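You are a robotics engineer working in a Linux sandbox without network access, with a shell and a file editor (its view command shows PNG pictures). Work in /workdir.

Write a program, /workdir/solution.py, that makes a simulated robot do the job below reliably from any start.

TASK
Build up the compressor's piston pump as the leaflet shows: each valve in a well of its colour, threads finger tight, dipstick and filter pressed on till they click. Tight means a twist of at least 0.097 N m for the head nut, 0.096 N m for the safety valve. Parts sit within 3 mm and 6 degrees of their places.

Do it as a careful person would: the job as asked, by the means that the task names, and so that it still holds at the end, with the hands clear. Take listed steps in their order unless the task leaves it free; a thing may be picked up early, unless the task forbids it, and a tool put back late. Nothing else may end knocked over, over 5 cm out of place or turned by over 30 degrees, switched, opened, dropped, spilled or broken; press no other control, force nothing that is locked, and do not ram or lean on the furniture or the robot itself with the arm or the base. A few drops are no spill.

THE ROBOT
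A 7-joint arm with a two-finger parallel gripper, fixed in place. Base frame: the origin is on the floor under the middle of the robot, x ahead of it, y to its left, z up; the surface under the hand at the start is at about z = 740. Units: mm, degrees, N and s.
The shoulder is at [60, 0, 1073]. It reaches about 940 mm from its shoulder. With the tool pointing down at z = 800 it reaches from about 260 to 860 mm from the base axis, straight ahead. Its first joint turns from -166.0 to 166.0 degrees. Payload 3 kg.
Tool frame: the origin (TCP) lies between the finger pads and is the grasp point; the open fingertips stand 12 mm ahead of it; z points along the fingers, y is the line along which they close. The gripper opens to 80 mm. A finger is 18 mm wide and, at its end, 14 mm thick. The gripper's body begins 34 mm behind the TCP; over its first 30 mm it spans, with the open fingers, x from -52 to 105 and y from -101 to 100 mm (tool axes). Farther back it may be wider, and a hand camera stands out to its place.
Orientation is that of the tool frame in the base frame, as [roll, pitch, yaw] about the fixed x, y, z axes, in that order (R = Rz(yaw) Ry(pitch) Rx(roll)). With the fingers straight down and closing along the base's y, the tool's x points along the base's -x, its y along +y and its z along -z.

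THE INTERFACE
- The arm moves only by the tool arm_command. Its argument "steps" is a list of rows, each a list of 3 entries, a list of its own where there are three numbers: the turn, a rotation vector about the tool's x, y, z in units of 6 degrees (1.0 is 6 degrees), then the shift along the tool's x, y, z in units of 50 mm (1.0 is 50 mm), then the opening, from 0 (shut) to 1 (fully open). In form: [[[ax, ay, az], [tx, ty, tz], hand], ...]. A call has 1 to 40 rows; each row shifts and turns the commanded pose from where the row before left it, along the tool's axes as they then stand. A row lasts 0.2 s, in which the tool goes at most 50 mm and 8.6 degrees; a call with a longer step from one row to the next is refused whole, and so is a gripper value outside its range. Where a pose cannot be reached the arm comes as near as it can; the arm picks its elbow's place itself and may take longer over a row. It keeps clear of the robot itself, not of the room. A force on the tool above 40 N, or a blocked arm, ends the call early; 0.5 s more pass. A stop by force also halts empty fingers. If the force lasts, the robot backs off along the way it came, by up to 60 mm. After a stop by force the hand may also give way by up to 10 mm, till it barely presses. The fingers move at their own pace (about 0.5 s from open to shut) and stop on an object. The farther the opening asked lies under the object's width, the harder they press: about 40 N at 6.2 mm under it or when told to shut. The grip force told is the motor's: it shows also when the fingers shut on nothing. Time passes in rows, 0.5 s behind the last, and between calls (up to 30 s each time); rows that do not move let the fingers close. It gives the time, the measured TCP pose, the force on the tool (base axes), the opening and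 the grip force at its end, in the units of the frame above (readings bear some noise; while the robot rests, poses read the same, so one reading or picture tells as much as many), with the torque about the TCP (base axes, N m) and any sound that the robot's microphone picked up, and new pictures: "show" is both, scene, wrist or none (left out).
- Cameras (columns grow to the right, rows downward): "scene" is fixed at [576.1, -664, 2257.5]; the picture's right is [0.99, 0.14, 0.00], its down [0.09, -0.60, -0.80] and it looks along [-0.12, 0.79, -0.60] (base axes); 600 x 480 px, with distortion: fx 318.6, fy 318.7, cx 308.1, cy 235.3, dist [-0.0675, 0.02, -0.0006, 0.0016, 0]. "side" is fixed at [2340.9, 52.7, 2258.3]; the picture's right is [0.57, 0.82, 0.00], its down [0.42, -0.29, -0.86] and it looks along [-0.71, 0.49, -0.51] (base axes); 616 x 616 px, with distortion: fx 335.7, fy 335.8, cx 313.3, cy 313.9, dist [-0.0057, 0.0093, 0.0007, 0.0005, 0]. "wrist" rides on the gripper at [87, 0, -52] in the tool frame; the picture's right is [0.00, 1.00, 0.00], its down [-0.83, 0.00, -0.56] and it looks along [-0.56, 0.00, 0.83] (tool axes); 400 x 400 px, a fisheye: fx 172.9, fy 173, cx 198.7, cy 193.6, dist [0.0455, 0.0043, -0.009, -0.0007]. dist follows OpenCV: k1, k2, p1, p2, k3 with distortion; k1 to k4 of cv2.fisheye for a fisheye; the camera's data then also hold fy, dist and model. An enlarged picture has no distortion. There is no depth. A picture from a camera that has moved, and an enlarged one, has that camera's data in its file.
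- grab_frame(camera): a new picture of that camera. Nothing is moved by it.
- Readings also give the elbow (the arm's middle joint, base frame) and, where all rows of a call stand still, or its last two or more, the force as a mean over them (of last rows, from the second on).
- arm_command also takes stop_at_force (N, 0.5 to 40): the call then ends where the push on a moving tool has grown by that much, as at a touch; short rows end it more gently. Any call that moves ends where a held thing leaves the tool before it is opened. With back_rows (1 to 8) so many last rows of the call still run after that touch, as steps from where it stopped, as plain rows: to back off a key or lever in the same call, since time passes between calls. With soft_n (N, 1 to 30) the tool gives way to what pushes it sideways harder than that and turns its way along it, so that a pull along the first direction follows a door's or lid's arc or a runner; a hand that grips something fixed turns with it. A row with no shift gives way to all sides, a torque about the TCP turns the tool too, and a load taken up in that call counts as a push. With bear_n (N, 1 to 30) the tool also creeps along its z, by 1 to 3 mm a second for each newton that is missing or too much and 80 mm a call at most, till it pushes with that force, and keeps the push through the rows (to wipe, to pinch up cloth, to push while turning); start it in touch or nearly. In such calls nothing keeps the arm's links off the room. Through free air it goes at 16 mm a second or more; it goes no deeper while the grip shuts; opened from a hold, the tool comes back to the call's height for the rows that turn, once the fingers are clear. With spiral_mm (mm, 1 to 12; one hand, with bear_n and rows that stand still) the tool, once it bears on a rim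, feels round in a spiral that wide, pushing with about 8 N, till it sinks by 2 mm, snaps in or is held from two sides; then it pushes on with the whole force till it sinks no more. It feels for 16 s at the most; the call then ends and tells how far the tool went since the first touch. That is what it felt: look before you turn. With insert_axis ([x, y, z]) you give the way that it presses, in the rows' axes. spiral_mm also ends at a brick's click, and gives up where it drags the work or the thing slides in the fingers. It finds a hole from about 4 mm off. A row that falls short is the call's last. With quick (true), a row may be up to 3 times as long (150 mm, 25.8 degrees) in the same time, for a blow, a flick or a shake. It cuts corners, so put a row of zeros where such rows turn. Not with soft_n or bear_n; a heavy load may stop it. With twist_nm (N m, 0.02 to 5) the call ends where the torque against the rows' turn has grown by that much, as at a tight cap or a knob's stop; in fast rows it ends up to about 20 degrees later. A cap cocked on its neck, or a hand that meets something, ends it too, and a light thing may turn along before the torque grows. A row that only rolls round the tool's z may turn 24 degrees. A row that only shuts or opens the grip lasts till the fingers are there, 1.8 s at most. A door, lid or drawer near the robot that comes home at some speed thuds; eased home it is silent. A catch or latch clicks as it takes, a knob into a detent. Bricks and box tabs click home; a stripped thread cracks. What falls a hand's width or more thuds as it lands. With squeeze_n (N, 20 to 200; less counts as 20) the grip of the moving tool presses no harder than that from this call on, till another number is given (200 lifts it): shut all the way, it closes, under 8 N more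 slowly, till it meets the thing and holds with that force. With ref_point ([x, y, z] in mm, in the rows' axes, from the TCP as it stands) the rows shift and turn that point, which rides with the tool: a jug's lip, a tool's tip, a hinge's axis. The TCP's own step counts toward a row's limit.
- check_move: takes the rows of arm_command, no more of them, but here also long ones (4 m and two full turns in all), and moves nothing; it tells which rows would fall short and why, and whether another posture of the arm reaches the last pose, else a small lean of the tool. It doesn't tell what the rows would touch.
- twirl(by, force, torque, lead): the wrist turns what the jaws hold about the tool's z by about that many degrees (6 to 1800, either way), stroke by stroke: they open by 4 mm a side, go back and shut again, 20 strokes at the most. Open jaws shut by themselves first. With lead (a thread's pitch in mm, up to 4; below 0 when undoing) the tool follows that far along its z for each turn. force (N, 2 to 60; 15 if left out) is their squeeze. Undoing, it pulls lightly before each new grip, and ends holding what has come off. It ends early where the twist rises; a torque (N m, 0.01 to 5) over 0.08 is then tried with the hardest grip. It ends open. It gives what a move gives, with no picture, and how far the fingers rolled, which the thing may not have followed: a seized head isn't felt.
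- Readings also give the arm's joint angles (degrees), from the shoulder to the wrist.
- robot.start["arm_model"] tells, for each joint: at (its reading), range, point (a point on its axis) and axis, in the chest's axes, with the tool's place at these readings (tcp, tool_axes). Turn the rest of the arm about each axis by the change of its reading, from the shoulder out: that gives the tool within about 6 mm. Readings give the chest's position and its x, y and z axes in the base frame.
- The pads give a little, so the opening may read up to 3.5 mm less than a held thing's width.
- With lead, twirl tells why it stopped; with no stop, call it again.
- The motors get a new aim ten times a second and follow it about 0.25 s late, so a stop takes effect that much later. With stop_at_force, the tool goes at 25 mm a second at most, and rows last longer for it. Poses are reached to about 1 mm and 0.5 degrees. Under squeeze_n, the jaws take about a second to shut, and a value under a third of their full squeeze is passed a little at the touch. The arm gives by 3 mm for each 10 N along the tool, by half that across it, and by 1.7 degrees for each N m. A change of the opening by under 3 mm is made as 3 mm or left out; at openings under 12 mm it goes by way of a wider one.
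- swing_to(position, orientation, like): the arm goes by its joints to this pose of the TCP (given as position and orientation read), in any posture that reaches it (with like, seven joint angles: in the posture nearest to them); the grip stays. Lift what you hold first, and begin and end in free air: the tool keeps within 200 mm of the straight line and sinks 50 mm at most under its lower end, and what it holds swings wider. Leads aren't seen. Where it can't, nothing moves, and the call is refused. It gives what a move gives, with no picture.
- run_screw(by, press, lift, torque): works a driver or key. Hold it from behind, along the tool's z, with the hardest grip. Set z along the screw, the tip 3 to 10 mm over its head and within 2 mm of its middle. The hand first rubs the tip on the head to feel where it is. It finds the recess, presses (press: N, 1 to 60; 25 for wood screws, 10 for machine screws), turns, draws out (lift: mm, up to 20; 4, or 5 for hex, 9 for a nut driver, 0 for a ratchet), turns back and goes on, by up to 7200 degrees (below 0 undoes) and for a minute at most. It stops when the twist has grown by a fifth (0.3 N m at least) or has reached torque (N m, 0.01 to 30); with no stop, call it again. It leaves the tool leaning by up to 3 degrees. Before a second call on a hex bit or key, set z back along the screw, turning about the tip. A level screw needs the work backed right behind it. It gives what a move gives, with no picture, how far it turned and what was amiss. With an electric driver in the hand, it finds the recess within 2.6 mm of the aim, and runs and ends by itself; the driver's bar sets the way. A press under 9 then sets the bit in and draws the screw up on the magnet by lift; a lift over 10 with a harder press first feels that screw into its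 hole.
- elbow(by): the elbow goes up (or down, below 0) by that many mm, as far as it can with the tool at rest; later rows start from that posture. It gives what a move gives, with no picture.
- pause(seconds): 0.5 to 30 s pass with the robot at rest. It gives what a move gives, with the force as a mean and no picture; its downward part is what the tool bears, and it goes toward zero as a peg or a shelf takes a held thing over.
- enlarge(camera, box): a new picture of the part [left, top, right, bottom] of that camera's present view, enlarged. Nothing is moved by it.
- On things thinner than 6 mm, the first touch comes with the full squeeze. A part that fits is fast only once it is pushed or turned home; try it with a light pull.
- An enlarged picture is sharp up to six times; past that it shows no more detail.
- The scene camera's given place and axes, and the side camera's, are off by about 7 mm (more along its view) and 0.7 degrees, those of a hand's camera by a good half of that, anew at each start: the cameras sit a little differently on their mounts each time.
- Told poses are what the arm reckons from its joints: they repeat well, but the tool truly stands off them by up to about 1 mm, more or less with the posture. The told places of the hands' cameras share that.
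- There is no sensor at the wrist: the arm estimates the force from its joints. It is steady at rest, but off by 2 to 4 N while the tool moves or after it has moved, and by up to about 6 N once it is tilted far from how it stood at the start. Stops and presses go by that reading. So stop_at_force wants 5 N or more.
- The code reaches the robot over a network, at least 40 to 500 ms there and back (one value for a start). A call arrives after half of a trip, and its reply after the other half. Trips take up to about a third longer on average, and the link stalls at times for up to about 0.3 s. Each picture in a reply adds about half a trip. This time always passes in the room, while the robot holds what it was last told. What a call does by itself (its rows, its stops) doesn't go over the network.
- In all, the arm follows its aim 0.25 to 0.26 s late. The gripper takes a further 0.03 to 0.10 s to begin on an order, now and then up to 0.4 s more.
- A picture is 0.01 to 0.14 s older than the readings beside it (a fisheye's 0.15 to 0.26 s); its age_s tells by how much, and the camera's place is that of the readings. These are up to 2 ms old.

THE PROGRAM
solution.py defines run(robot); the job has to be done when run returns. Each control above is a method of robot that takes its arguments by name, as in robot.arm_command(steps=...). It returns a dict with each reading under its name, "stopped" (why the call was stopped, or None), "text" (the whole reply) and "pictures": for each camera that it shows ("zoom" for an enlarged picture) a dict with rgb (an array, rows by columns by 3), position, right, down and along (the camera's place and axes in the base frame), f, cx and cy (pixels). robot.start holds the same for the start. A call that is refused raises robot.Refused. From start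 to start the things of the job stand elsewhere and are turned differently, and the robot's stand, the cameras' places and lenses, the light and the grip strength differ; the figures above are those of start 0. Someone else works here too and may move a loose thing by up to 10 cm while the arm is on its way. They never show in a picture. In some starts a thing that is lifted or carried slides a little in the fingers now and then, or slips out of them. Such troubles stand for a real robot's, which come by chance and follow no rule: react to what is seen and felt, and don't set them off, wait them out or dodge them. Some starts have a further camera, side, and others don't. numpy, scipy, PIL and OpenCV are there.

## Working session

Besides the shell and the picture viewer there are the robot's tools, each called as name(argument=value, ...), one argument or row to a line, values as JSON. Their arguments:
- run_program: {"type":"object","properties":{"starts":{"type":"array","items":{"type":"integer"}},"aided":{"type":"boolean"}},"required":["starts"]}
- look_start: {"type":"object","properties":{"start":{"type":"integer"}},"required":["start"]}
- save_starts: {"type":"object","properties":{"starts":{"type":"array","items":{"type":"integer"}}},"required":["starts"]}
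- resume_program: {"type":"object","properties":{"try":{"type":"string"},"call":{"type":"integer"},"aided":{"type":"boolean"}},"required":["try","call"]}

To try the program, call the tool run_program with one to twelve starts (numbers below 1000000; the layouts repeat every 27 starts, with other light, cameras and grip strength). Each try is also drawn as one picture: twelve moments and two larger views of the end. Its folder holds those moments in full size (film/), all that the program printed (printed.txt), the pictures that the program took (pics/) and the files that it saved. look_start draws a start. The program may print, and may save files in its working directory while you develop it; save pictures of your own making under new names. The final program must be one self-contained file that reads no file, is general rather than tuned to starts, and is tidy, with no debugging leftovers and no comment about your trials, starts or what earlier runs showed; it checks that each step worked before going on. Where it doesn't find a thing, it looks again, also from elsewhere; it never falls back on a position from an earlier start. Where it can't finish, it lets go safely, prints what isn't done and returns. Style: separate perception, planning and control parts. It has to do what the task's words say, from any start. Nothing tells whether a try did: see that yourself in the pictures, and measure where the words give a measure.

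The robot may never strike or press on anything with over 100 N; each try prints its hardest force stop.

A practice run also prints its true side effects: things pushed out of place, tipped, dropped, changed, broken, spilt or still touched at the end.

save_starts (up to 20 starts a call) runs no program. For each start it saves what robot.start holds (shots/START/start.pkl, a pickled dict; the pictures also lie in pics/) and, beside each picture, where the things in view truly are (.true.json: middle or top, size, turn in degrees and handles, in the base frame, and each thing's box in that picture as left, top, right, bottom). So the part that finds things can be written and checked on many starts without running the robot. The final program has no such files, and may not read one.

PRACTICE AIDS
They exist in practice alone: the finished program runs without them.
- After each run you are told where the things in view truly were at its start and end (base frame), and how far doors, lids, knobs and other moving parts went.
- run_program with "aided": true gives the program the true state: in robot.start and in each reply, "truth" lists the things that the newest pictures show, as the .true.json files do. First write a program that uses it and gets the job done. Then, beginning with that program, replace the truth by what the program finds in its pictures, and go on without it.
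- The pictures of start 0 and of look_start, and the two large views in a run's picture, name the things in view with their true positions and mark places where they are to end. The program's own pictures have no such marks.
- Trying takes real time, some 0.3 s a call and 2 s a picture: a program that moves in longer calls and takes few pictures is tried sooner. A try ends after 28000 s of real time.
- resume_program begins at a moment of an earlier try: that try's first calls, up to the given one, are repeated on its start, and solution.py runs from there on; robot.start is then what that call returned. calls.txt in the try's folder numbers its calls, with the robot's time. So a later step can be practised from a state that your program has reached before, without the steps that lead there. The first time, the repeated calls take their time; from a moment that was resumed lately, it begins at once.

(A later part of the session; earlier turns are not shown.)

```bash
cd /workdir && wc -l src/*.py && cat dev/build.sh && cat dev/wrapper.py && ls dev runs | head -120
```

```text
   101 src/a_geometry.py
   156 src/b_shapes.py
   108 src/c_models.py
   126 src/c_q_kinds.py
   211 src/d_perception.py
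   113 src/d_spot.py
   117 src/d_z_scene.py
   476 src/e_planning.py
   193 src/f_control.py
   186 src/g_scout.py
   182 src/h_hand.py
   160 src/i_job.py
  2129 total
#!/bin/bash
# build.sh [extra files]: dev build of solution.py
cd /workdir; cat src/*.py "$@" dev/wrapper.py > solution.py; python -c "import ast;ast.parse(open('/workdir/solution.py').read())"


# ---------------- development wrapper (not part of the final program) ----------------
import pickle as _pickle, time as _time, traceback as _tb
np.set_printoptions(precision=2,suppress=True,linewidth=200)
class _Tap:
    def __init__(s, robot):
        s._r=robot; s.start=robot.start; s.Refused=robot.Refused; s.log=[]; s.n=0; s.truth={}; s.pics=[]; s.notes=[]
        s.log.append(dict(name='start',args={},reply=s._strip(robot.start)))
    def _strip(s,r):
        if r.get('truth') is not None: s.last_truth=r['truth']
        r=dict(r); r['pictures']={c:{k:v for k,v in p.items() if k!='rgb'} for c,p in r.get('pictures',{}).items()}; return r
    def __getattr__(s,name):
        f=getattr(s._r,name)
        def call(**kw):
            s.n+=1
            try: r=f(**kw)
            except s.Refused as e:
                s.log.append(dict(name=name,args=kw,refused=str(e))); raise
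            s.log.append(dict(name=name,args=kw,reply=s._strip(r),real=_time.time())); return r
        return call
_zoom=Eye.zoom
def _tapped_zoom(self,box):
    p=_zoom(self,box); p.n=TAP.n
    TAP.log[-1]['pic']=dict(tool=(p.tool.p,p.tool.R),mount=(self.mount.p,self.mount.R),opening=self.arm.opening); return p
Eye.zoom=_tapped_zoom
def tag(_t,**kw): TAP.log[-1].setdefault("tags",[]).append((_t,kw))
_run=run
TAP=None
def run(robot):
    global TAP
    TAP=_Tap(robot); t=_time.process_time()
    try: _run(TAP)
    finally:
        _pickle.dump(TAP.log,open('log.pkl','wb')); print('cpu %.0f s, %d calls'%(_time.process_time()-t,TAP.n))
_DIAG=open('diag.txt','w') if __name__!='offline' else None
def diag(*a):
    c=[e for e in TAP.log if 'clock' in e.get('reply',{})][-1]['reply']['clock']
    print(f'[{TAP.n} {c:.0f}s]',*a,file=_DIAG,flush=True)
_tag0=tag
def tag(_t,**kw):
    _tag0(_t,**kw)
    if _t in('press','inspect','tight','pumpag'): diag('   ',_t,*[f'{k}={np.round(np.float64(v),2)}' for k,v in kw.items()])
def _wrap(cls,name,after):
    f=getattr(cls,name)
    def g(self,*a,**k):
        t=_time.process_time()
        try: r=f(self,*a,**k)
        except Exception as e:
            if not getattr(e,'told',0): diag('   !!',name,repr(e)); e.told=1
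            raise
        after(self,r,_time.process_time()-t,*a,**k); return r
    setattr(cls,name,g)
def _p6(p): return np.round(np.r_[p.p,turn_vector(p.R)],1)
_locate=locate
def locate(body,pictures,*a,**k):
    r=_locate(body,pictures,*a,**k); global _LAST; _LAST=r
    TAP.log[pictures[-1].n].setdefault('fits',[]).append(([n for n,v in globals().items() if v is body.shape][:1],(body.pose.p,body.pose.R),(r[0].p,r[0].R),r[1])); return r
_wrap(Scout,'measure_pump',lambda s,r,t,*a:diag('pump',r,s.scene.pump and (s.scene.pump.pose.p,round(s.scene.pump.pose.yaw,1)),'mount',s.eye.mount.p))
_tag1=tag
def tag(_t,**kw):
    _tag1(_t,**kw)
    if _t=='confirm': diag('  seen' if kw['fit']>Scout.SURE else '  doubt',kw['kind'],'%.2f %.2f'%(kw['wide'],kw['fit']),kw['at'].round())
_wrap(Scout,'take_in',lambda s,r,t,fit,thing:thing and thing.kind in s.scene.strayed and diag('  stray',thing.kind.name,'%.2f'%fit,thing.middle.round(1),'tilt %.0f'%thing.pose.tilt,_truth(thing)))
def _truth(thing):
    T=[t for t in getattr(TAP,'last_truth',None) or [] if t['name'].split()[-1]==thing.kind.name.split()[-1]]
    t=min(T,key=lambda t:np.linalg.norm(t['centre']-thing.middle),default=None); return t and ('true',t['centre'],t['tilt'])
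_wrap(Scout,'search',lambda s,r,t,*a,**k:(diag('searched; lacks',[k.name for k in BENCH_KINDS if s.scene.lacks(k)],'cpu %.0f'%t),_tag0('scene',things=[(o.kind.name,o.pose.p,o.pose.R) for o in s.scene.loose],pump=(s.scene.pump.pose.p,s.scene.pump.pose.R),bench=np.packbits(s.scene.bench))))
def _lean(g): return round(float(Pose(axes=g.pose.R@fingers_down(0).T).tilt))
def _g(g): return 'lean %d'%_lean(g),g.pose.p,'roll %d skew %d rake %d floor %.1f'%(g.roll,g.skew,g.rake,g.floor)
_wrap(Job,'choose',lambda s,r,t,parts,step,seat:diag(step.kind.name.upper(),'direct' if r[1].target else 'MOVE','r %.0f'%radius_of(r[0].pose.p),*_g(r[1].grasp),'cpu %.0f'%t))
_wrap(Hand,'take',lambda s,r,t,part,plan,sq:diag('    took ag %.2f'%_LAST[1],'off',(plan.source.inverse()@part.pose).p.round(1),'op',s.arm.opening))
_wrap(Hand,'look_at_held',lambda s,r,t,reach:(diag('      held',_p6(s.grasp.pose@s.held),'%.2f'%_LAST[1],'lag',s.arm.lag(r)[:3].round(1),'F',s.arm.force.round(),(s.arm.reply['stopped'] or '')[:12])))
_wrap(Hand,'insert',lambda s,r,t,step,target,*a:diag('    in at',_p6(target.inverse()@s.arm.pose@s.held)))
_wrap(Hand,'screw',lambda s,r,t,*a:diag('    screwed'))
_wrap(Hand,'set_down',lambda s,r,t,target:diag('    set down',target.p.round(),'tilt %.0f'%target.tilt))
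_wrap(Job,'run',lambda s,r,t,*a:diag('DONE'))
_wrap(Job,'fit',lambda *a:None)
_wrap(Job,'lose',lambda s,r,t:diag('   lost at',s.missed[1].round(),'pump frame',(s.scene.pump.pose.inverse()@s.missed[1]).round()))
_wrap(Planner,'moving',lambda s,r,t,part,*a:diag('moving',part.kind.name,'r %.0f'%radius_of(part.pose.p),*(_g(r.grasp) if r else [None]),'cpu %.0f'%t))
_wrap(Planner,'carrying',lambda s,r,t,start,goal,*a:diag('    way',r and (len(r),[int(p.p[2]-740) for p in r[::3]]),'cpu %.1f'%t))
_wrap(Hand,'carry',lambda s,r,t,*a:diag('    carried; q',s.arm.reply['joint angles']))
dev:
base0.py
build.sh
cal2.pkl
col.py
d2.py
d3.py
d4.py
det.pkl
det.py
det2.pkl
det2.py
drops.py
e1.py
e2.py
e3.py
e4.py
e5.py
fit0.py
lay.pkl
lf.py
lg.py
lib.py
m1.npy
m1.py
m2.py
m3.py
m4.py
mkdet.py
mklay.py
mkscenes.py
mkstate.py
mont.py
mos.py
mv.py
plan.py
plan2.py
prof.py
rich.py
s1.py
s2.py
s3.py
sc.py
scenes.pkl
sheet.py
slips.py
state.py
sub.py
t1.py
t2.py
t3.py
t4.py
t5.py
table.py
tools.py
tr.py
upto.py
v.py
va.py
vf.py
w.py
w2.py
w3.py
w4.py
w5.py
why.py
wrapper.py
x0.py
x1.py
x10.py
x11.py
x12.py
x13.py
x14.py
x2.py
x3.py
x4.py
x5.py
x6.py
x7.py
x8.py
x9.py
xbase.py
xr.py

runs:
003_start2
004_start2
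005_start2
006_start2
007_start2
008_start2
009_start0
009_start1
009_start2
009_start3
009_start4
009_start5
009_start6
009_start7
009_start8
010_start2
011_start2
012_start2
013_start2
014_start2
015_start2
016_start2
017_start2
018_start2
019_start2
020_start2
021_start2
022_start2
023_start2
024_start2
025_start2
026_start10
026_start11
026_start12
```

```bash
cd /workdir && cat src/a_geometry.py src/b_shapes.py src/c_models.py
```

```text
"""Builds up the compressor's piston pump as its leaflet shows.

The file has five parts: geometry, the models of the parts, perception, planning, control and
the job itself. Lengths are in mm, angles in degrees and forces in N.
"""
import copy
import functools
import itertools
from dataclasses import dataclass, field

import cv2
import numpy as np
from scipy.ndimage import maximum_filter1d, minimum_filter1d
from scipy.spatial.transform import Rotation

# ======================================================================================
# Geometry
# ======================================================================================

X, Y, Z = np.eye(3)


def turn(vector):
    """The rotation matrix of a rotation vector in degrees."""
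    return Rotation.from_rotvec(vector, degrees=True).as_matrix()


def turn_vector(matrix):
    return Rotation.from_matrix(matrix).as_rotvec(degrees=True)


def unit(vector):
    return vector / np.maximum(np.linalg.norm(vector, axis=-1, keepdims=True), 1e-9)


def heading(angle):
    """The level unit vector at this angle from the base's x."""
    return np.array([np.cos(np.radians(angle)), np.sin(np.radians(angle)), 0.0])


def bearing(vector):
    return np.degrees(np.arctan2(vector[1], vector[0]))


def apart(points, point):
    """Distances on the level."""
    return np.linalg.norm((points - point)[..., :2], axis=-1)


def wrap(angle, period=360.0):
    return (angle + period / 2) % period - period / 2


def swing(start, end):
    """The shortest rotation vector that takes one unit vector to another."""
    normal = np.cross(start, end)
    return unit(normal) * np.degrees(np.arctan2(np.linalg.norm(normal), start @ end))


def fingers_down(azimuth):
    """The tool's axes with the fingers straight down and the hand camera facing that way."""
    return turn(azimuth * Z) @ np.diag([-1.0, 1.0, -1.0])


class Pose:
    """A rigid placement. With @ it places another pose, or points."""

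    def __init__(self, position=(0, 0, 0), axes=None):
        self.p = np.array(position, float)
        self.R = np.eye(3) if axes is None else np.array(axes, float)

    @classmethod
    def level(cls, position, yaw):
        return cls(position, turn(yaw * Z))

    def __matmul__(self, other):
        if isinstance(other, Pose):
            return Pose(self.R @ other.p + self.p, self.R @ other.R)
        return np.asarray(other, float) @ self.R.T + self.p

    def inverse(self):
        return Pose(-self.R.T @ self.p, self.R.T)

    def shifted(self, offset):
        """This pose moved along the axes that it is given in."""
        return Pose(self.p + offset, self.R)

    def nudged(self, step):
        """This pose moved along its own axes (step[:3]) and turned about them (step[3:])."""
        return self @ Pose(step[:3], turn(step[3:]))

    def angle_to(self, other):
        return np.linalg.norm(turn_vector(self.R.T @ other.R))

    @property
    def yaw(self):
        return bearing(self.R[:, 0])

    @property
    def tilt(self):
        return np.degrees(np.arccos(np.clip(self.R[2, 2], -1, 1)))


# ======================================================================================
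# Shapes: the room that things take and the edges that they show
# ======================================================================================

BRIGHT, DARK, EITHER = 1, -1, 0  # how the inside of an edge looks against its outside


class Solid:
    """A box, or the upright cylinder that fills it."""

    def __init__(self, low, high, is_round=False):
        low, high = np.minimum(low, high).astype(float), np.maximum(low, high).astype(float)
        self.middle, self.half, self.is_round = (low + high) / 2, (high - low) / 2, is_round

    def hides(self, points, eye):
        """Tells for each point whether this solid stands between it and the eye."""
        half = np.maximum(self.half - 0.35, 0.05)
        start, ray = points - self.middle, eye - points
        ray = np.where(np.abs(ray) < 1e-9, 1e-9, ray)
        one, other = (-half - start) / ray, (half - start) / ray
        enter, leave = np.minimum(one, other).max(1), np.maximum(one, other).min(1)
        if self.is_round:
            square = (ray[:, :2] ** 2).sum(1)
            nearest = -(ray[:, :2] * start[:, :2]).sum(1) / square
            miss = ((start[:, :2] + nearest[:, None] * ray[:, :2]) ** 2).sum(1)
            chord = np.sqrt(np.maximum(half[0] ** 2 - miss, 0) / square)
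            enter, leave = np.maximum(enter, nearest - chord), np.minimum(leave, nearest + chord)
        return np.maximum(enter, 0) < np.minimum(leave, 1)

    def distance(self, points):
        """How far each point lies outside (above 0) or inside (below 0)."""
        offset = points - self.middle
        gap = np.abs(offset) - self.half
        if self.is_round:
            gap = np.c_[np.hypot(offset[:, 0], offset[:, 1]) - self.half[0], gap[:, 2]]
        return np.linalg.norm(np.maximum(gap, 0), axis=1) + np.minimum(gap.max(1), 0)

    def skin(self, spacing):
        """Points all over the surface."""
        counts = np.maximum(np.ceil(2 * self.half / spacing), 1).astype(int) + 1
        points = np.stack(np.meshgrid(*[np.linspace(-1, 1, n) for n in counts]), -1).reshape(-1, 3)
        points = points[np.abs(points).max(1) == 1]
        if self.is_round:
            points[:, :2] = unit(points[:, :2]) * np.abs(points[:, :2]).max(1, keepdims=True)
        return self.middle + points * self.half


def block(length, width, bottom, top, x=0.0, y=0.0):
    return Solid((x - length / 2, y - width / 2, bottom), (x + length / 2, y + width / 2, top))


def post(radius, bottom, top, x=0.0, y=0.0):
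    return Solid((x - radius, y - radius, bottom), (x + radius, y + radius, top), is_round=True)


def segment(start, end, look=EITHER, spacing=2.0):
    """Samples of a straight edge: rows of point, direction and look. Its inside is to the left."""
    start, end = np.array(start, float), np.array(end, float)
    count = max(3, int(np.linalg.norm(end - start) / spacing))
    along = (np.arange(count)[:, None] + 0.5) / count
    return np.c_[start + along * (end - start), np.tile([*unit(end - start), look], (count, 1))]


def ring(radius, z, look=EITHER, x=0.0, y=0.0):
    """Samples of a level circle."""
    angles = np.linspace(0, 2 * np.pi, int(16 + 2.5 * radius), endpoint=False)
    cos, sin, one = np.cos(angles), np.sin(angles), np.ones_like(angles)
    return np.c_[x + radius * cos, y + radius * sin, z * one, -sin, cos, 0 * one, look * one]


def polygon(corners, z, look=EITHER, cut=0.0, spacing=2.0):
    """Samples of a level polygon's sides, less a cut at each corner."""
    corners = np.c_[corners, np.full(len(corners), z)]
    return np.vstack([segment(a + cut * unit(b - a), b - cut * unit(b - a), look, spacing)
                      for a, b in zip(corners, np.roll(corners, -1, 0))])


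def rectangle(length, width, z, look=EITHER, cut=0.5, x=0.0, y=0.0):
    corners = np.array([(1, 1), (-1, 1), (-1, -1), (1, -1)]) * (length / 2, width / 2) + (x, y)
    return polygon(corners, z, look, cut, spacing=2.5)


def hexagon(across_flats, z, look=EITHER):
    corners = [heading(a)[:2] * across_flats / np.sqrt(3) for a in range(0, 360, 60)]
    return polygon(corners, z, look, cut=0.6, spacing=0.8)


def ridges(across_flats, bottom, top):
    """Samples of the six upright edges of a hexagon."""
    corners = [heading(angle) * across_flats / np.sqrt(3) for angle in range(0, 360, 60)]
    return np.vstack([segment(c + bottom * Z, c + top * Z, spacing=1.5) for c in corners])


class Shape:
    """Solids, the edges on them, and the posts among them whose flanks show as edges too."""

    def __init__(self, solids, edges=(), flanks=()):
        self.solids, self.flanks = list(solids), list(flanks)
        self.edges = np.vstack([np.zeros((0, 7)), *edges])
        self.low = np.min([solid.middle - solid.half for solid in self.solids], axis=0)
        self.high = np.max([solid.middle + solid.half for solid in self.solids], axis=0)
        self.radius = np.linalg.norm(np.maximum(-self.low, self.high))

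    def edges_from(self, eye):
        edges = [self.edges]
        for flank in self.flanks:
            toward = (eye - flank.middle) * (1, 1, 0)
            angle = np.degrees(np.arccos(min(1.0, flank.half[0] / np.linalg.norm(toward))))
            for side in (1, -1):
                middle = flank.middle + flank.half[0] * heading(bearing(toward) + side * angle)
                reach = side * (flank.half[2] - 0.5) * Z
                edges.append(segment(middle - reach, middle + reach, spacing=1.0))
        return np.vstack(edges)

    def skin(self, spacing):
        return np.vstack([solid.skin(spacing) for solid in self.solids])


@dataclass(eq=False)
class Body:
    """A shape at a place."""
    shape: Shape
    pose: Pose

    def hides(self, points, eye):
        local = self.pose.inverse()
        points, eye = local @ points, local @ eye
        return np.any([solid.hides(points, eye) for solid in self.shape.solids], axis=0)

    def distance(self, points):
        points = self.pose.inverse() @ points
        return np.min([solid.distance(points) for solid in self.shape.solids], axis=0)

    def room(self, points, enough):
        """The least distance to any of these points, counted no farther than is enough."""
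        local = self.pose.inverse() @ points
        near = np.all((local > self.shape.low - enough) & (local < self.shape.high + enough), axis=1)
        return min(enough, self.distance(points[near]).min()) if near.any() else enough

    def corners(self):
        return self.pose @ self.shape.skin(np.inf)

    @property
    def middle(self):
        return self.pose @ ((self.shape.low + self.shape.high) / 2)

    @property
    def bottom(self):
        """The height of the lowest point."""
        up = self.pose.R[2]
        return self.pose.p[2] + min(
            up @ solid.middle - abs(up[2]) * solid.half[2]
            - np.linalg.norm(up[:2] * solid.half[:2], 2 if solid.is_round else 1)
            for solid in self.shape.solids)


# ======================================================================================
# Models: the hand, the pump and its parts
# ======================================================================================

SHOULDER = np.array([60.0, 0.0, 1073.0])
FINGERTIP = 12.0  # how far the fingertips stand ahead of the TCP
FULL_OPENING = 80.0
PALM = [Solid((-13, -97, -34), (13, 97, -37)), Solid((-17, -101, -37), (17, 101, -44)),
        Solid((-20, -102, -44), (20, 102, -64)),
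        Solid((-25, -100, -64), (25, 100, -90)), Solid((-31, -98, -90), (31, 104, -116)),
        Solid((-52, -17, -45), (-20, 17, -84)), Solid((-38, -88, -116), (38, 100, -150)),
        post(46, -230, -116)]
CAMERA = [Body(Shape([block(25, 26, -12.5, 12.5)]), Pose((92.5, 0, -68), turn(-34 * Y))),
          Body(Shape([block(60, 10, -5, 5)]), Pose((54, 0, -85), turn(-20 * Y)))]
# In the wrist's frame z is the axis of the sixth joint, and x points along the forearm.
WRIST_SKIN = np.vstack([post(50, -46, 128).skin(8), Solid((0, -35, 55), (170, 35, 122)).skin(10),
                        post(56, 120, 330).skin(12)[:, ::-1]])


def hand_shape(opening):
    """The hand in the tool's frame. Its edges are those of the dark pads on the light fingers."""
    solids, edges = [], []
    for side in (1, -1):
        def across(y):
            return side * (opening / 2 + y)
        solids += [Solid((-9, across(0), -6), (9, across(14), FINGERTIP)),
                   Solid((-10, across(8.5), -15), (10, across(20), -6)),
                   Solid((-10.5, across(12), -34), (10.5, across(26), -15))]
        for start, end, look in (((8.75, across(9.37), -5), (8.75, across(9.37), 9), DARK),
                                 ((-6.7, across(8.2), -6), (5.7, across(8.2), -6), DARK),
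                                 ((8.75, across(8.4), -6), (8.75, across(2), -6), EITHER),
                                 ((-8.8, across(1), -6), (-8.8, across(7.4), -6), EITHER),
                                 ((8.75, across(13), 9.05), (8.75, across(1), 9.05), EITHER)):
            edges.append(segment(*(start, end)[::side], look, spacing=0.8))
    return Shape(solids + PALM, edges)


@functools.lru_cache
def hand_skin(opening):
    """Points all over the hand and its camera, in the tool's frame."""
    return np.vstack([solid.skin(7 if solid in PALM else 3) for solid in hand_shape(opening).solids]
                     + [body.pose @ body.shape.skin(4) for body in CAMERA])


# The pump's frame: the origin is the middle of the deck, x points at the dipstick's hole.
# A part's frame has the pump's axes when it is fitted, and its origin in its underside.
DECK_HEIGHT = 112.0
STUDS = [(56.0, -19.0), (-51.0, 19.0), (-56.0, -19.0), (51.0, 19.0)]
STUD_TOP = 48.8
OIL_HOLE = (97.3, 0.0, -56.7)
WELLS = [(x, y) for y in (12.5, -12.5) for x in (20.0, -20.0)]
BOSS, SPIGOT = 24.0, -17.0


def slab(height, edges, solids=()):
    """One of the layers that go over the four studs."""
    holes = [ring(4.3, height, DARK, x, y) for x, y in STUDS]
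    if height > 5:
        edges = [*edges, rectangle(132.2, 56.3, 0, cut=9), *[ring(4.3, 0, EITHER, x, y) for x, y in STUDS]]
    return Shape([block(132, 56, 0, height), *solids],
                 [rectangle(132.2, 56.3, height, cut=9), *holes, *edges])


def turned(posts, edges, solids=()):
    """A part made of posts, given as radius, bottom and top, one upon the other."""
    posts = [post(*sizes) for sizes in posts]
    return Shape([*posts, *solids], edges, flanks=posts)


PUMP = Shape(
    [block(132, 56, -8, -0.7), block(138, 66, -47, -8), block(150, 76, -105.5, -47),
     block(245, 125, -DECK_HEIGHT, -105.5), block(36, 42, -105.5, OIL_HOLE[2], x=93.5),
     block(34, 60, -105.5, -56, x=-92), block(34, 44, -105.5, -42, x=-92),
     block(22, 10, -105.5, -76, 48, -42),
     *[post(8, -105.5, -100, x, y) for x in (-108, 108) for y in (-49, 49)],
     *[post(4, 0, STUD_TOP - 1.3, x, y) for x, y in STUDS]],
    [rectangle(132.2, 56.3, -0.7, cut=10), ring(5.9, OIL_HOLE[2], DARK, x=OIL_HOLE[0]),
     *[ring(17.9, -0.7, DARK, x) for x in (-20, 20)],
     *[ring(2.7, STUD_TOP, EITHER, x, y) for x, y in STUDS]])
COPPER_GASKET = slab(1.5, [ring(17.7, 1.5, EITHER, x) for x in (-20, 20)])
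HEAD_GASKET = slab(1.5, [rectangle(67.5, 22.3, 1.5, EITHER, 2, y=y) for y in (-12.7, 12.7)])
VALVE_PLATE = slab(10, [*[ring(11, 10, DARK, x, y) for x, y in WELLS],
                        *[rectangle(9.8, 11.8, 10, EITHER, 1, 1.9 * x, y) for x, y in WELLS]])
HEAD = slab(26, [ring(9.8, 39.2, EITHER, BOSS), ring(5.15, 39.2, DARK, BOSS),
                 ring(4.25, 54.2, DARK, SPIGOT), ring(5.7, 54.2, EITHER, SPIGOT)],
            [post(10, 26, 39.2, BOSS), post(12, 26, 41.5, SPIGOT), post(7, 41.5, 53.5, SPIGOT)])
VALVE = turned([(10, 0, 5.8), (8.5, 5.8, 13.5)],
               [ring(9.15, 0), ring(10, 0.3), ring(10, 5.8), ring(8.5, 5.8), ring(8.5, 13.5), ring(2.65, 15.05)])
NUT = Shape([post(6.5, 0, 10)],
            [hexagon(12.7, 0), hexagon(12.15, 10), ridges(12.7, 1, 9), ring(4.3, 10, DARK),
             ring(5.2, 0), ring(4.27, 0.3)])
SAFETY_VALVE = turned([(6.45, 22, 37.8), (3.4, 37.8, 43.5)],
                      [hexagon(17, 10), hexagon(17, 21.8), ridges(17, 11, 21), ring(6.45, 37.8),
                       ring(3.3, 44)], [post(5, 0, 10), post(8.5, 10, 21.8)])
DIPSTICK = turned([(1.85, -35, -11), (5.15, -7.5, 0), (10, 0, 4.1), (7, 4.1, 38)],
                  [ring(1, -35.8), ring(3, -10.8), ring(10, 0), ring(10, 4.1), ring(7, 38), ring(5.1, 40)])
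FILTER_BASE = Shape([post(25, 0, 4.3), post(21.9, 4.3, 10.7), post(9, 4.3, 18)],
                    [ring(25, 0), ring(25, 4.3), ring(21.9, 10.7), ring(20, 10.7, DARK),
                     ring(9, 18, BRIGHT), ring(7.2, 18, DARK), ring(7.2, 0)])
ELEMENT = turned([(18, 0, 22)], [ring(18, 0), ring(18, 22, BRIGHT), ring(10.65, 22, DARK), ring(10.65, 0)])
COVER = turned([(24.9, 0, 28)],
               [ring(24.8, 0), ring(23, 0), ring(25, 28), ring(16, 28.3, BRIGHT), ring(11.8, 28.3, DARK)])
BLOCK = Shape([block(48, 116, 0, 40)], [rectangle(47, 115, 40, cut=4), rectangle(47, 115, 0, cut=4)])
GASKET_REST = Shape([block(14, 96, -14, -0.5, x) for x in (-43, 43)])
LEAFLET = Shape([*[block(436, 206 - 11 * k, 22 * k, 22 * k + 22, y=97 + 5.5 * k) for k in range(12)],
                 block(1500, 20, 0, 450, y=200)])  # with the bench's backboard behind it
```

```bash
cd /workdir && cat src/c_q_kinds.py src/d_perception.py
```

```text
# A paint's tone is how much pinker, warmer and brighter than the bench it looks, in logarithms.
PAINTS = {"shade": (0.0, 0.07, -0.5), "mint": (-0.09, -0.08, 0.7), "copper": (0.16, 0.58, 0.4),
          "wood": (0.19, 0.3, 0.1), "brass": (0.0, 0.55, 0.25), "yellow": (-0.2, 0.7, 0.5),
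          "straw": (0.0, 0.3, 0.5), "blue": (0.28, -0.4, 0.2), "red": (0.63, 0.45, 0.08),
          "light": (0.21, 0.03, 0.95), "grey": (0.21, 0.03, 0.35), "dusky": (0.21, 0.02, -0.1),
          "dark": (0.21, 0.04, -1.0), "bore": (0.03, 0.4, -0.9)}
ROUND = 0.0  # the period of a thing that is the same after any turn


def dots(xs, ys, z):
    return np.array([(x, y, z) for x in xs for y in ys], float)


def circle(radius, z):
    return np.array([radius * heading(angle) + z * Z for angle in range(0, 360, 30)])


class Look:
    """How a thing looks in one posture, in a level frame on what bears it.

    Its coats are paints, each with the points that have it; the first tells most. The points
    around it show the bench. It looks the same after a turn by period.
    """

    def __init__(self, resting, period, coats, around):
        self.resting, self.period, self.around = resting, period, around
        self.points = np.vstack([points for _, points in coats])
        self.paints = [paint for paint, points in coats for _ in points]
        self.size = np.ptp(self.points[:, :2], axis=0).max()


def look_from_above(shape, coats, resting, period):
    """The look of a shape with these coats: a paint all over, and then paints within solids."""
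    body = Body(shape, resting)
    corners = resting @ shape.skin(3)
    low, high = corners.min(0), corners.max(0)
    spacing, gap = min(10, np.sqrt(np.prod((high - low)[:2]) / 90)), 3 + min(high[2] - low[2], 30) / 3
    counts = np.ceil((np.maximum(-low, high)[:2] + gap) / spacing) + 1
    points = dots(*[np.arange(-count, count + 1) * spacing for count in counts], high[2] + 1)
    for _ in range(40):
        points[:, 2] = np.maximum(points[:, 2] - body.distance(points), low[2] - 5)
    hit = body.distance(points) < 0.2
    apart = np.linalg.norm(points[:, None, :2] - corners[:, :2], axis=2).min(1)
    around = points[~hit & (apart > gap) & (apart < gap + spacing)] * (1, 1, 0) + min(high[2] / 2, 15) * Z
    for azimuth in range(0, 360, 90):
        hit &= ~body.hides(points, 1000 * Z + 350 * heading(azimuth))
    paints = np.where(hit, coats[0], None)
    for paint, solid in coats[1:]:
        paints[hit & (solid.distance(resting.inverse() @ points) < 0.3)] = paint

    def inmost_first(has_it):
        depths = np.linalg.norm(points[has_it, None, :2] - points[~has_it, :2], axis=2).min(1)
        return points[has_it][np.argsort(-depths)]
    order = sorted(dict.fromkeys(paints[hit]), key=lambda paint: -np.sum(paints == paint)
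                   * np.linalg.norm(np.multiply(PAINTS[paint], (2, 1, 0.2))) ** 2)
    return Look(resting, period, [(paint, inmost_first(paints == paint)) for paint in order], around)


@dataclass(eq=False)
class Kind:
    """A sort of thing. It has its first look at the start, and any of them after a fall."""
    name: str
    shape: Shape
    looks: list
    count: int = 1
    period: float = 360.0  # it is the same after this turn about its axis
    lies: bool = False  # it cannot be stood on the bench


def painted(name, shape, coats, tilts=(0,), count=1, period=ROUND, first=(), lies=False):
    """A kind whose looks follow from its coats, one for each tilt at which it comes to rest."""
    looks = list(first)
    for tilt in tilts:
        axes = turn(tilt * Y) @ turn(30 * Z if period == 60 else 0 * Z)
        skin = Pose(axes=axes) @ shape.skin(3)
        resting = Pose(-np.r_[(skin.min(0) + skin.max(0))[:2] / 2, skin[:, 2].min()], axes)
        looks.append(look_from_above(shape, coats, resting, 360 if tilt % 180 else period))
    return Kind(name, shape, looks, count, period, lies)


def gasket_kind(name, shape, paint, openings):
    coats = [paint, *STUD_HOLES, *[("shade", opening) for opening in openings]]
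    on_its_rest = look_from_above(shape, coats, Pose(14 * Z), 360)
    return painted(name, shape, coats, period=360, first=[on_its_rest])


def leaflet_look(side):
    """One lower corner of the leaflet."""
    along, rise = side * np.arange(204, 0, -25), np.array([(0, 0.53 * z, z) for z in (10, 30, 50)])
    return Look(Pose(), 360, [("grey", dots(along, [3], 6)), ("grey", rise + side * 205 * X)],
                np.vstack([dots(along, [-9], 0), *[rise + side * x * X for x in (222, 232, 242)]]))


STUD_HOLES = [("shade", post(4, -1, 27, x, y)) for x, y in STUDS]
PUMP_KIND = Kind("pump", PUMP, [look_from_above(PUMP, [
    "grey", ("dark", block(140, 68, -47, -7)), ("red", block(224, 90, -100, -47.5)),
    ("dark", block(34, 62, -100, -40, x=-92)), ("dark", post(5.9, -60, -50, OIL_HOLE[0])),
    ("light", block(134, 58, -2, 50))], Pose(DECK_HEIGHT * Z), 360)])
LEAFLET_KIND = Kind("leaflet", LEAFLET, [leaflet_look(1), leaflet_look(-1)])
BLOCK_KIND = painted("drilled block", BLOCK, ["wood"], period=180)
COPPER_KIND = gasket_kind("copper gasket", COPPER_GASKET, "copper", [post(17.7, -1, 3, x) for x in (-20, 20)])
MINT_KIND = gasket_kind("head gasket", HEAD_GASKET, "mint", [block(67, 22, -1, 3, y=y) for y in (-12.7, 12.7)])
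GASKET_KINDS = [COPPER_KIND, MINT_KIND]
PLATE_KIND = painted("valve plate", VALVE_PLATE, [
    "light", *STUD_HOLES, *[("blue" if y > 0 else "red", mark) for x, y in WELLS
                            for mark in (post(11, 4, 11, x, y), block(10, 12, 9, 11, 1.9 * x, y))]],
    (0, 180), period=360)
HEAD_KIND = painted("cylinder head", HEAD, [
    "light", *STUD_HOLES, ("bore", post(5, 30, 60, BOSS)), ("bore", post(4, 30, 60, SPIGOT))], period=360)
VALVE_KINDS = {colour: painted(f"{colour} valve", VALVE, [
    "light", (colour, post(9, 6.3, 14)), ("light", post(2.5, 13, 14))], (0, 101, 180), count=2)
    for colour in ("blue", "red")}
NUT_KIND = painted("head nut", NUT, ["brass", ("bore", post(3.6, -1, 11))], (0, 90, 180), count=4, period=60)
SAFETY_KIND = painted("safety valve", SAFETY_VALVE, ["brass", ("red", post(4, 38.4, 45))], (0, 90), period=60, first=[
    Look(Pose(31 * Z), ROUND, [("brass", np.outer(range(66, 44, -2), Z)), ("brass", circle(6, 50)),
                               ("red", circle(1.5, 74)), ("wood", circle(18, 40))], circle(55, 30))], lies=True)
DIPSTICK_KIND = painted("dipstick", DIPSTICK, ["yellow", ("light", post(3, -40, -11.5))], (95, 0), lies=True)
BASE_KIND = painted("filter base", FILTER_BASE, ["dark"], (0, 180))
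ELEMENT_KIND = painted("filter element", ELEMENT, [
    "light", ("straw", post(19, 2, 20)), ("bore", post(10.3, -1, 23))], (0, 90))
COVER_KIND = painted("filter cover", COVER, [
    "dark", ("dusky", post(26, 27, 29)), ("light", post(16, 27, 29)), ("dusky", post(11.8, 27, 29))],
    (0, 90, 180))
BENCH_KINDS = [LEAFLET_KIND, COPPER_KIND, MINT_KIND, PLATE_KIND, HEAD_KIND, SAFETY_KIND, BLOCK_KIND,
               COVER_KIND, BASE_KIND, ELEMENT_KIND, DIPSTICK_KIND, *VALVE_KINDS.values(), NUT_KIND]


# ======================================================================================
# Perception
# ======================================================================================

class Picture:
    """An undistorted picture from the hand camera, with the hand as it stood then."""

    def __init__(self, data, tool, mount, opening):
        self.rgb = data["rgb"]
        self.focal, self.centre = data["f"], np.array([data["cx"], data["cy"]])
        self.tool, self.camera = tool, tool @ mount
        self.hand = Body(hand_shape(opening), tool)
        self.smooth = cv2.GaussianBlur(self.rgb.astype(np.float32), (0, 0), 0.7)

    def pixels(self, points):
        """Where points that are given in the camera's frame show."""
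        return self.focal * points[..., :2] / np.maximum(points[..., 2:], 1.0) + self.centre

    def project(self, points):
        return self.pixels(self.camera.inverse() @ points)

    def contains(self, pixels, margin=3):
        size = np.array(self.rgb.shape[1::-1])
        return np.all((pixels > margin) & (pixels < size - 1 - margin), axis=-1)

    def shows(self, points, bodies=()):
        """Tells for each point whether it is in view, past the hand and these bodies."""
        seen = self.contains(self.project(points))
        is_hand = any(body.shape is self.hand.shape for body in bodies)
        for body in bodies if is_hand else (self.hand, *bodies):
            seen &= ~body.hides(points, self.camera.p)
        return seen

    def on_level(self, pixels, z):
        """The points at this height that show at these pixels."""
        rays = np.c_[(pixels - self.centre) / self.focal, np.ones(len(pixels))] @ self.camera.R.T
        return self.camera.p + rays * (z - self.camera.p[2]) / np.minimum(rays[:, 2:], -1e-3)


def sample(image, pixels):
    """An image's values at a table of pixels."""
    pixels = pixels.astype(np.float32)
    return cv2.remap(image, pixels[..., 0], pixels[..., 1], cv2.INTER_LINEAR,
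                     borderMode=cv2.BORDER_REPLICATE)


class Sight:
    """The edges of one body that one picture should show, and where it does show them.

    The edges are kept in a frame that moves with the body; placements are that frame's.
    """

    def __init__(self, picture, body, others=(), frame=None):
        self.picture = picture
        edges = body.shape.edges_from(body.pose.inverse() @ picture.camera.p)
        edges = edges[picture.shows(body.pose @ edges[:, :3], [body, *others])]
        inner = Pose() if frame is None else frame.inverse() @ body.pose
        self.edges = np.c_[inner @ edges[:, :3], edges[:, 3:6] @ inner.R.T, edges[:, 6]]
        self.found = np.zeros(len(edges), bool)
        self.spots = self.normals = np.zeros((len(edges), 2))
        self.reach = 0.0

    def trace(self, placement):
        """The edges' pixels and inward normals, for a body so placed in the camera's frame."""
        pixels = self.picture.pixels(placement @ self.edges[:, :3])
        ahead = self.picture.pixels(placement @ (self.edges[:, :3] + 0.1 * self.edges[:, 3:6]))
        return pixels, unit(ahead - pixels)[:, ::-1] * (1, -1)

    def scores(self, placement, steps, slack):
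        """How well the edges match, to within a slack in mm, after each of these nudges."""
        turns = placement.R @ turn(steps[:, 3:])
        edges = self.edges[::1 + len(self.edges) // 150]
        points = np.einsum("hij,nj->hni", turns, edges[:, :3]) + (placement @ steps[:, None, :3])
        pixels = self.picture.pixels(points)
        ahead = self.picture.pixels(points + np.einsum("hij,nj->hni", turns, edges[:, 3:6]))
        width = max(1.5, slack * self.picture.focal / np.median(points[..., 2]))
        across = width * unit(ahead - pixels)[..., ::-1] * (1, -1)
        step = (sample(self.picture.smooth, pixels + across)
                - sample(self.picture.smooth, pixels - across))
        strength = np.sqrt((step ** 2).mean(2)) * (step.sum(2) * edges[:, 6] >= 0)
        return (strength ** 2 / (strength ** 2 + 15 ** 2) * self.picture.contains(pixels)).mean(1)

    def search(self, placement, reach):
        """Looks across each edge, this many mm each way, for a step in colour."""
        pixels, self.normals = self.trace(placement)
        depth = np.median((placement @ self.edges[:, :3])[:, 2])
        self.reach = float(np.clip(reach * self.picture.focal / depth, 2.5, 30))
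        offsets = np.arange(-self.reach, self.reach + 0.1, 0.5)
        lines = pixels[:, None] + offsets[:, None] * self.normals[:, None]
        beside = self.normals[:, None, ::-1] * (1, -1)
        profiles = np.mean([sample(self.picture.smooth, lines + k * beside) for k in (-1, 0, 1)], 0)
        steps, offsets = profiles[:, 2:] - profiles[:, :-2], offsets[1:-1]
        strength = np.sqrt((steps ** 2).mean(2)) * (steps.sum(2) * self.edges[:, 6:] >= 0)
        before, here, after = strength[:, :-2], strength[:, 1:-1], strength[:, 2:]
        peaks = here * ((here >= before) & (here >= after))
        best = np.argmax(np.sqrt(peaks) * np.exp(-(offsets[1:-1] / self.reach) ** 2), axis=1)
        before, here, after, peak = (a[np.arange(len(best)), best]
                                     for a in (before, here, after, peaks))
        fine = np.clip((before - after) / np.minimum(before - 2 * here + after, -1e-6), -2, 2) / 4
        self.spots = pixels + (offsets[best + 1] + fine)[:, None] * self.normals
        self.found = (peak > 2.5) & self.picture.contains(self.spots)

    def errors(self, placement):
        """How many pixels each edge lies off the step that was found for it."""
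        pixels = self.picture.pixels(placement @ self.edges[:, :3])
        return ((pixels - self.spots) * self.normals).sum(1)[self.found]


def fit_edges(sights, placements, spread, reaches):
    """Finds the numbers for which placements(numbers) lays each sight's edges on its picture.

    The numbers are expected within about the spread of zero; a spread of zero fixes one.
    Returns them, and for each sight the share of its edges that then agree with the picture.
    """
    spread = np.array(spread, float)
    free, numbers = np.flatnonzero(spread), np.zeros(len(spread))
    used = [i for i, sight in enumerate(sights) if len(sight.edges) > 5]
    if not used:
        return numbers, np.zeros(len(sights))

    def errors(values):
        placed = placements(values)
        return np.concatenate([sights[i].errors(placed[i]) for i in used])

    for reach in reaches:
        placed = placements(numbers)
        for i in used:
            sights[i].search(placed[i], reach)
        scale = np.concatenate([np.full(sights[i].found.sum(), max(0.6, sights[i].reach / 5))
                                for i in used])
        now = errors(numbers)
        slopes = np.array([errors(numbers + 0.01 * step) - now
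                           for step in np.eye(len(spread))[free]]).T / 0.01
        change, prior = np.zeros(len(free)), 1 / spread[free] ** 2
        for _ in range(6):
            weighted = slopes.T / (1 + ((now + slopes @ change) / scale) ** 2) / (4 * scale) ** 2
            change = -np.linalg.solve(weighted @ slopes + np.diag(prior),
                                      weighted @ now + prior * numbers[free])
        numbers[free] += change
    agreement = np.zeros(len(sights))
    for i in used:
        off = np.abs(sights[i].errors(placements(numbers)[i]))
        agreement[i] = (off < max(1.0, sights[i].reach / 3)).sum() / len(sights[i].edges)
    return numbers, agreement


def refine(body, pictures, spread, others=(), frame=None):
    """Moves a body a little, along and about a frame's axes or its own, to match the pictures.

    Returns its pose and the share of its edges that agree.
    """
    frame = frame or body.pose
    inner = frame.inverse() @ body.pose
    for reaches in ((3, 2, 1.2), (0.8, 0.5)):
        sights = [Sight(picture, Body(body.shape, frame @ inner), others, frame)
                  for picture in pictures]
        views = [picture.camera.inverse() @ frame for picture in pictures]
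        step, agreement = fit_edges(sights, lambda s: [view.nudged(s) for view in views],
                                    spread, reaches)
        frame = frame.nudged(step)
    return frame @ inner, np.average(agreement, weights=[len(s.edges) + 1e-9 for s in sights])


def locate(body, pictures, spread, others=(), frame=None, slack=1.2):
    """Like refine, for a body that may be anywhere within the spread."""
    frame = frame or body.pose
    sights = [Sight(picture, body, others, frame) for picture in pictures]
    sights = [sight for sight in sights if len(sight.edges) > 5]
    if not sights:
        return body.pose, 0.0
    steps = np.random.default_rng(0).uniform(-1, 1, (3000, 6)) * spread
    steps[0], steps[1:500] = 0, steps[1:500] / 3
    scores = sum(sight.scores(sight.picture.camera.inverse() @ frame, steps, slack)
                 for sight in sights)
    fits = []
    for _ in range(4):
        step = steps[np.argmax(scores)]
        scores[np.all(np.abs(steps - step) <= np.array(spread) / 4, axis=1)] = 0
        moved = frame.nudged(step)
        guess = Body(body.shape, moved @ frame.inverse() @ body.pose)
        fits.append(refine(guess, pictures, spread, others, moved))
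    return max(fits, key=lambda fit: fit[1])


def rough_mount(picture):
    """Where the hand camera sits, to about a millimetre, from a picture of the fingers."""
    hand, agreement = locate(picture.hand, [picture], (9, 9, 24, 0, 0, 0), frame=picture.camera)
    return hand.inverse() @ picture.camera, agreement


def calibrate(mount, pump, finger_pictures, pump_pictures):
    """Finds how the hand camera truly sits, and the pump's pose, from pictures of both."""
    for reaches in ((3, 2, 2), (2, 1.2, 0.7, 0.5, 0.5)):
        for picture in finger_pictures + pump_pictures:
            picture.camera = picture.tool @ mount
        sights = [Sight(picture, Body(PUMP, pump)) for picture in pump_pictures]
        sights += [Sight(picture, picture.hand) for picture in finger_pictures]

        def placements(numbers):
            camera, placed = mount.nudged(numbers[:6]), pump.nudged(numbers[6:12])
            sags = numbers[12:].reshape(-1, 3)
            return ([(picture.tool.shifted(sag) @ camera).inverse() @ placed
                     for picture, sag in zip(pump_pictures, sags)]
                    + [camera.inverse()] * len(finger_pictures))

        spread = [6, 6, 6, 1, 1, 1, 8, 8, 8, 0, 0, 4] + [0.3] * 3 * len(pump_pictures)
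        numbers, agreement = fit_edges(sights, placements, spread, reaches)
        mount, pump = mount.nudged(numbers[:6]), pump.nudged(numbers[6:12])
    return mount, pump, agreement
```

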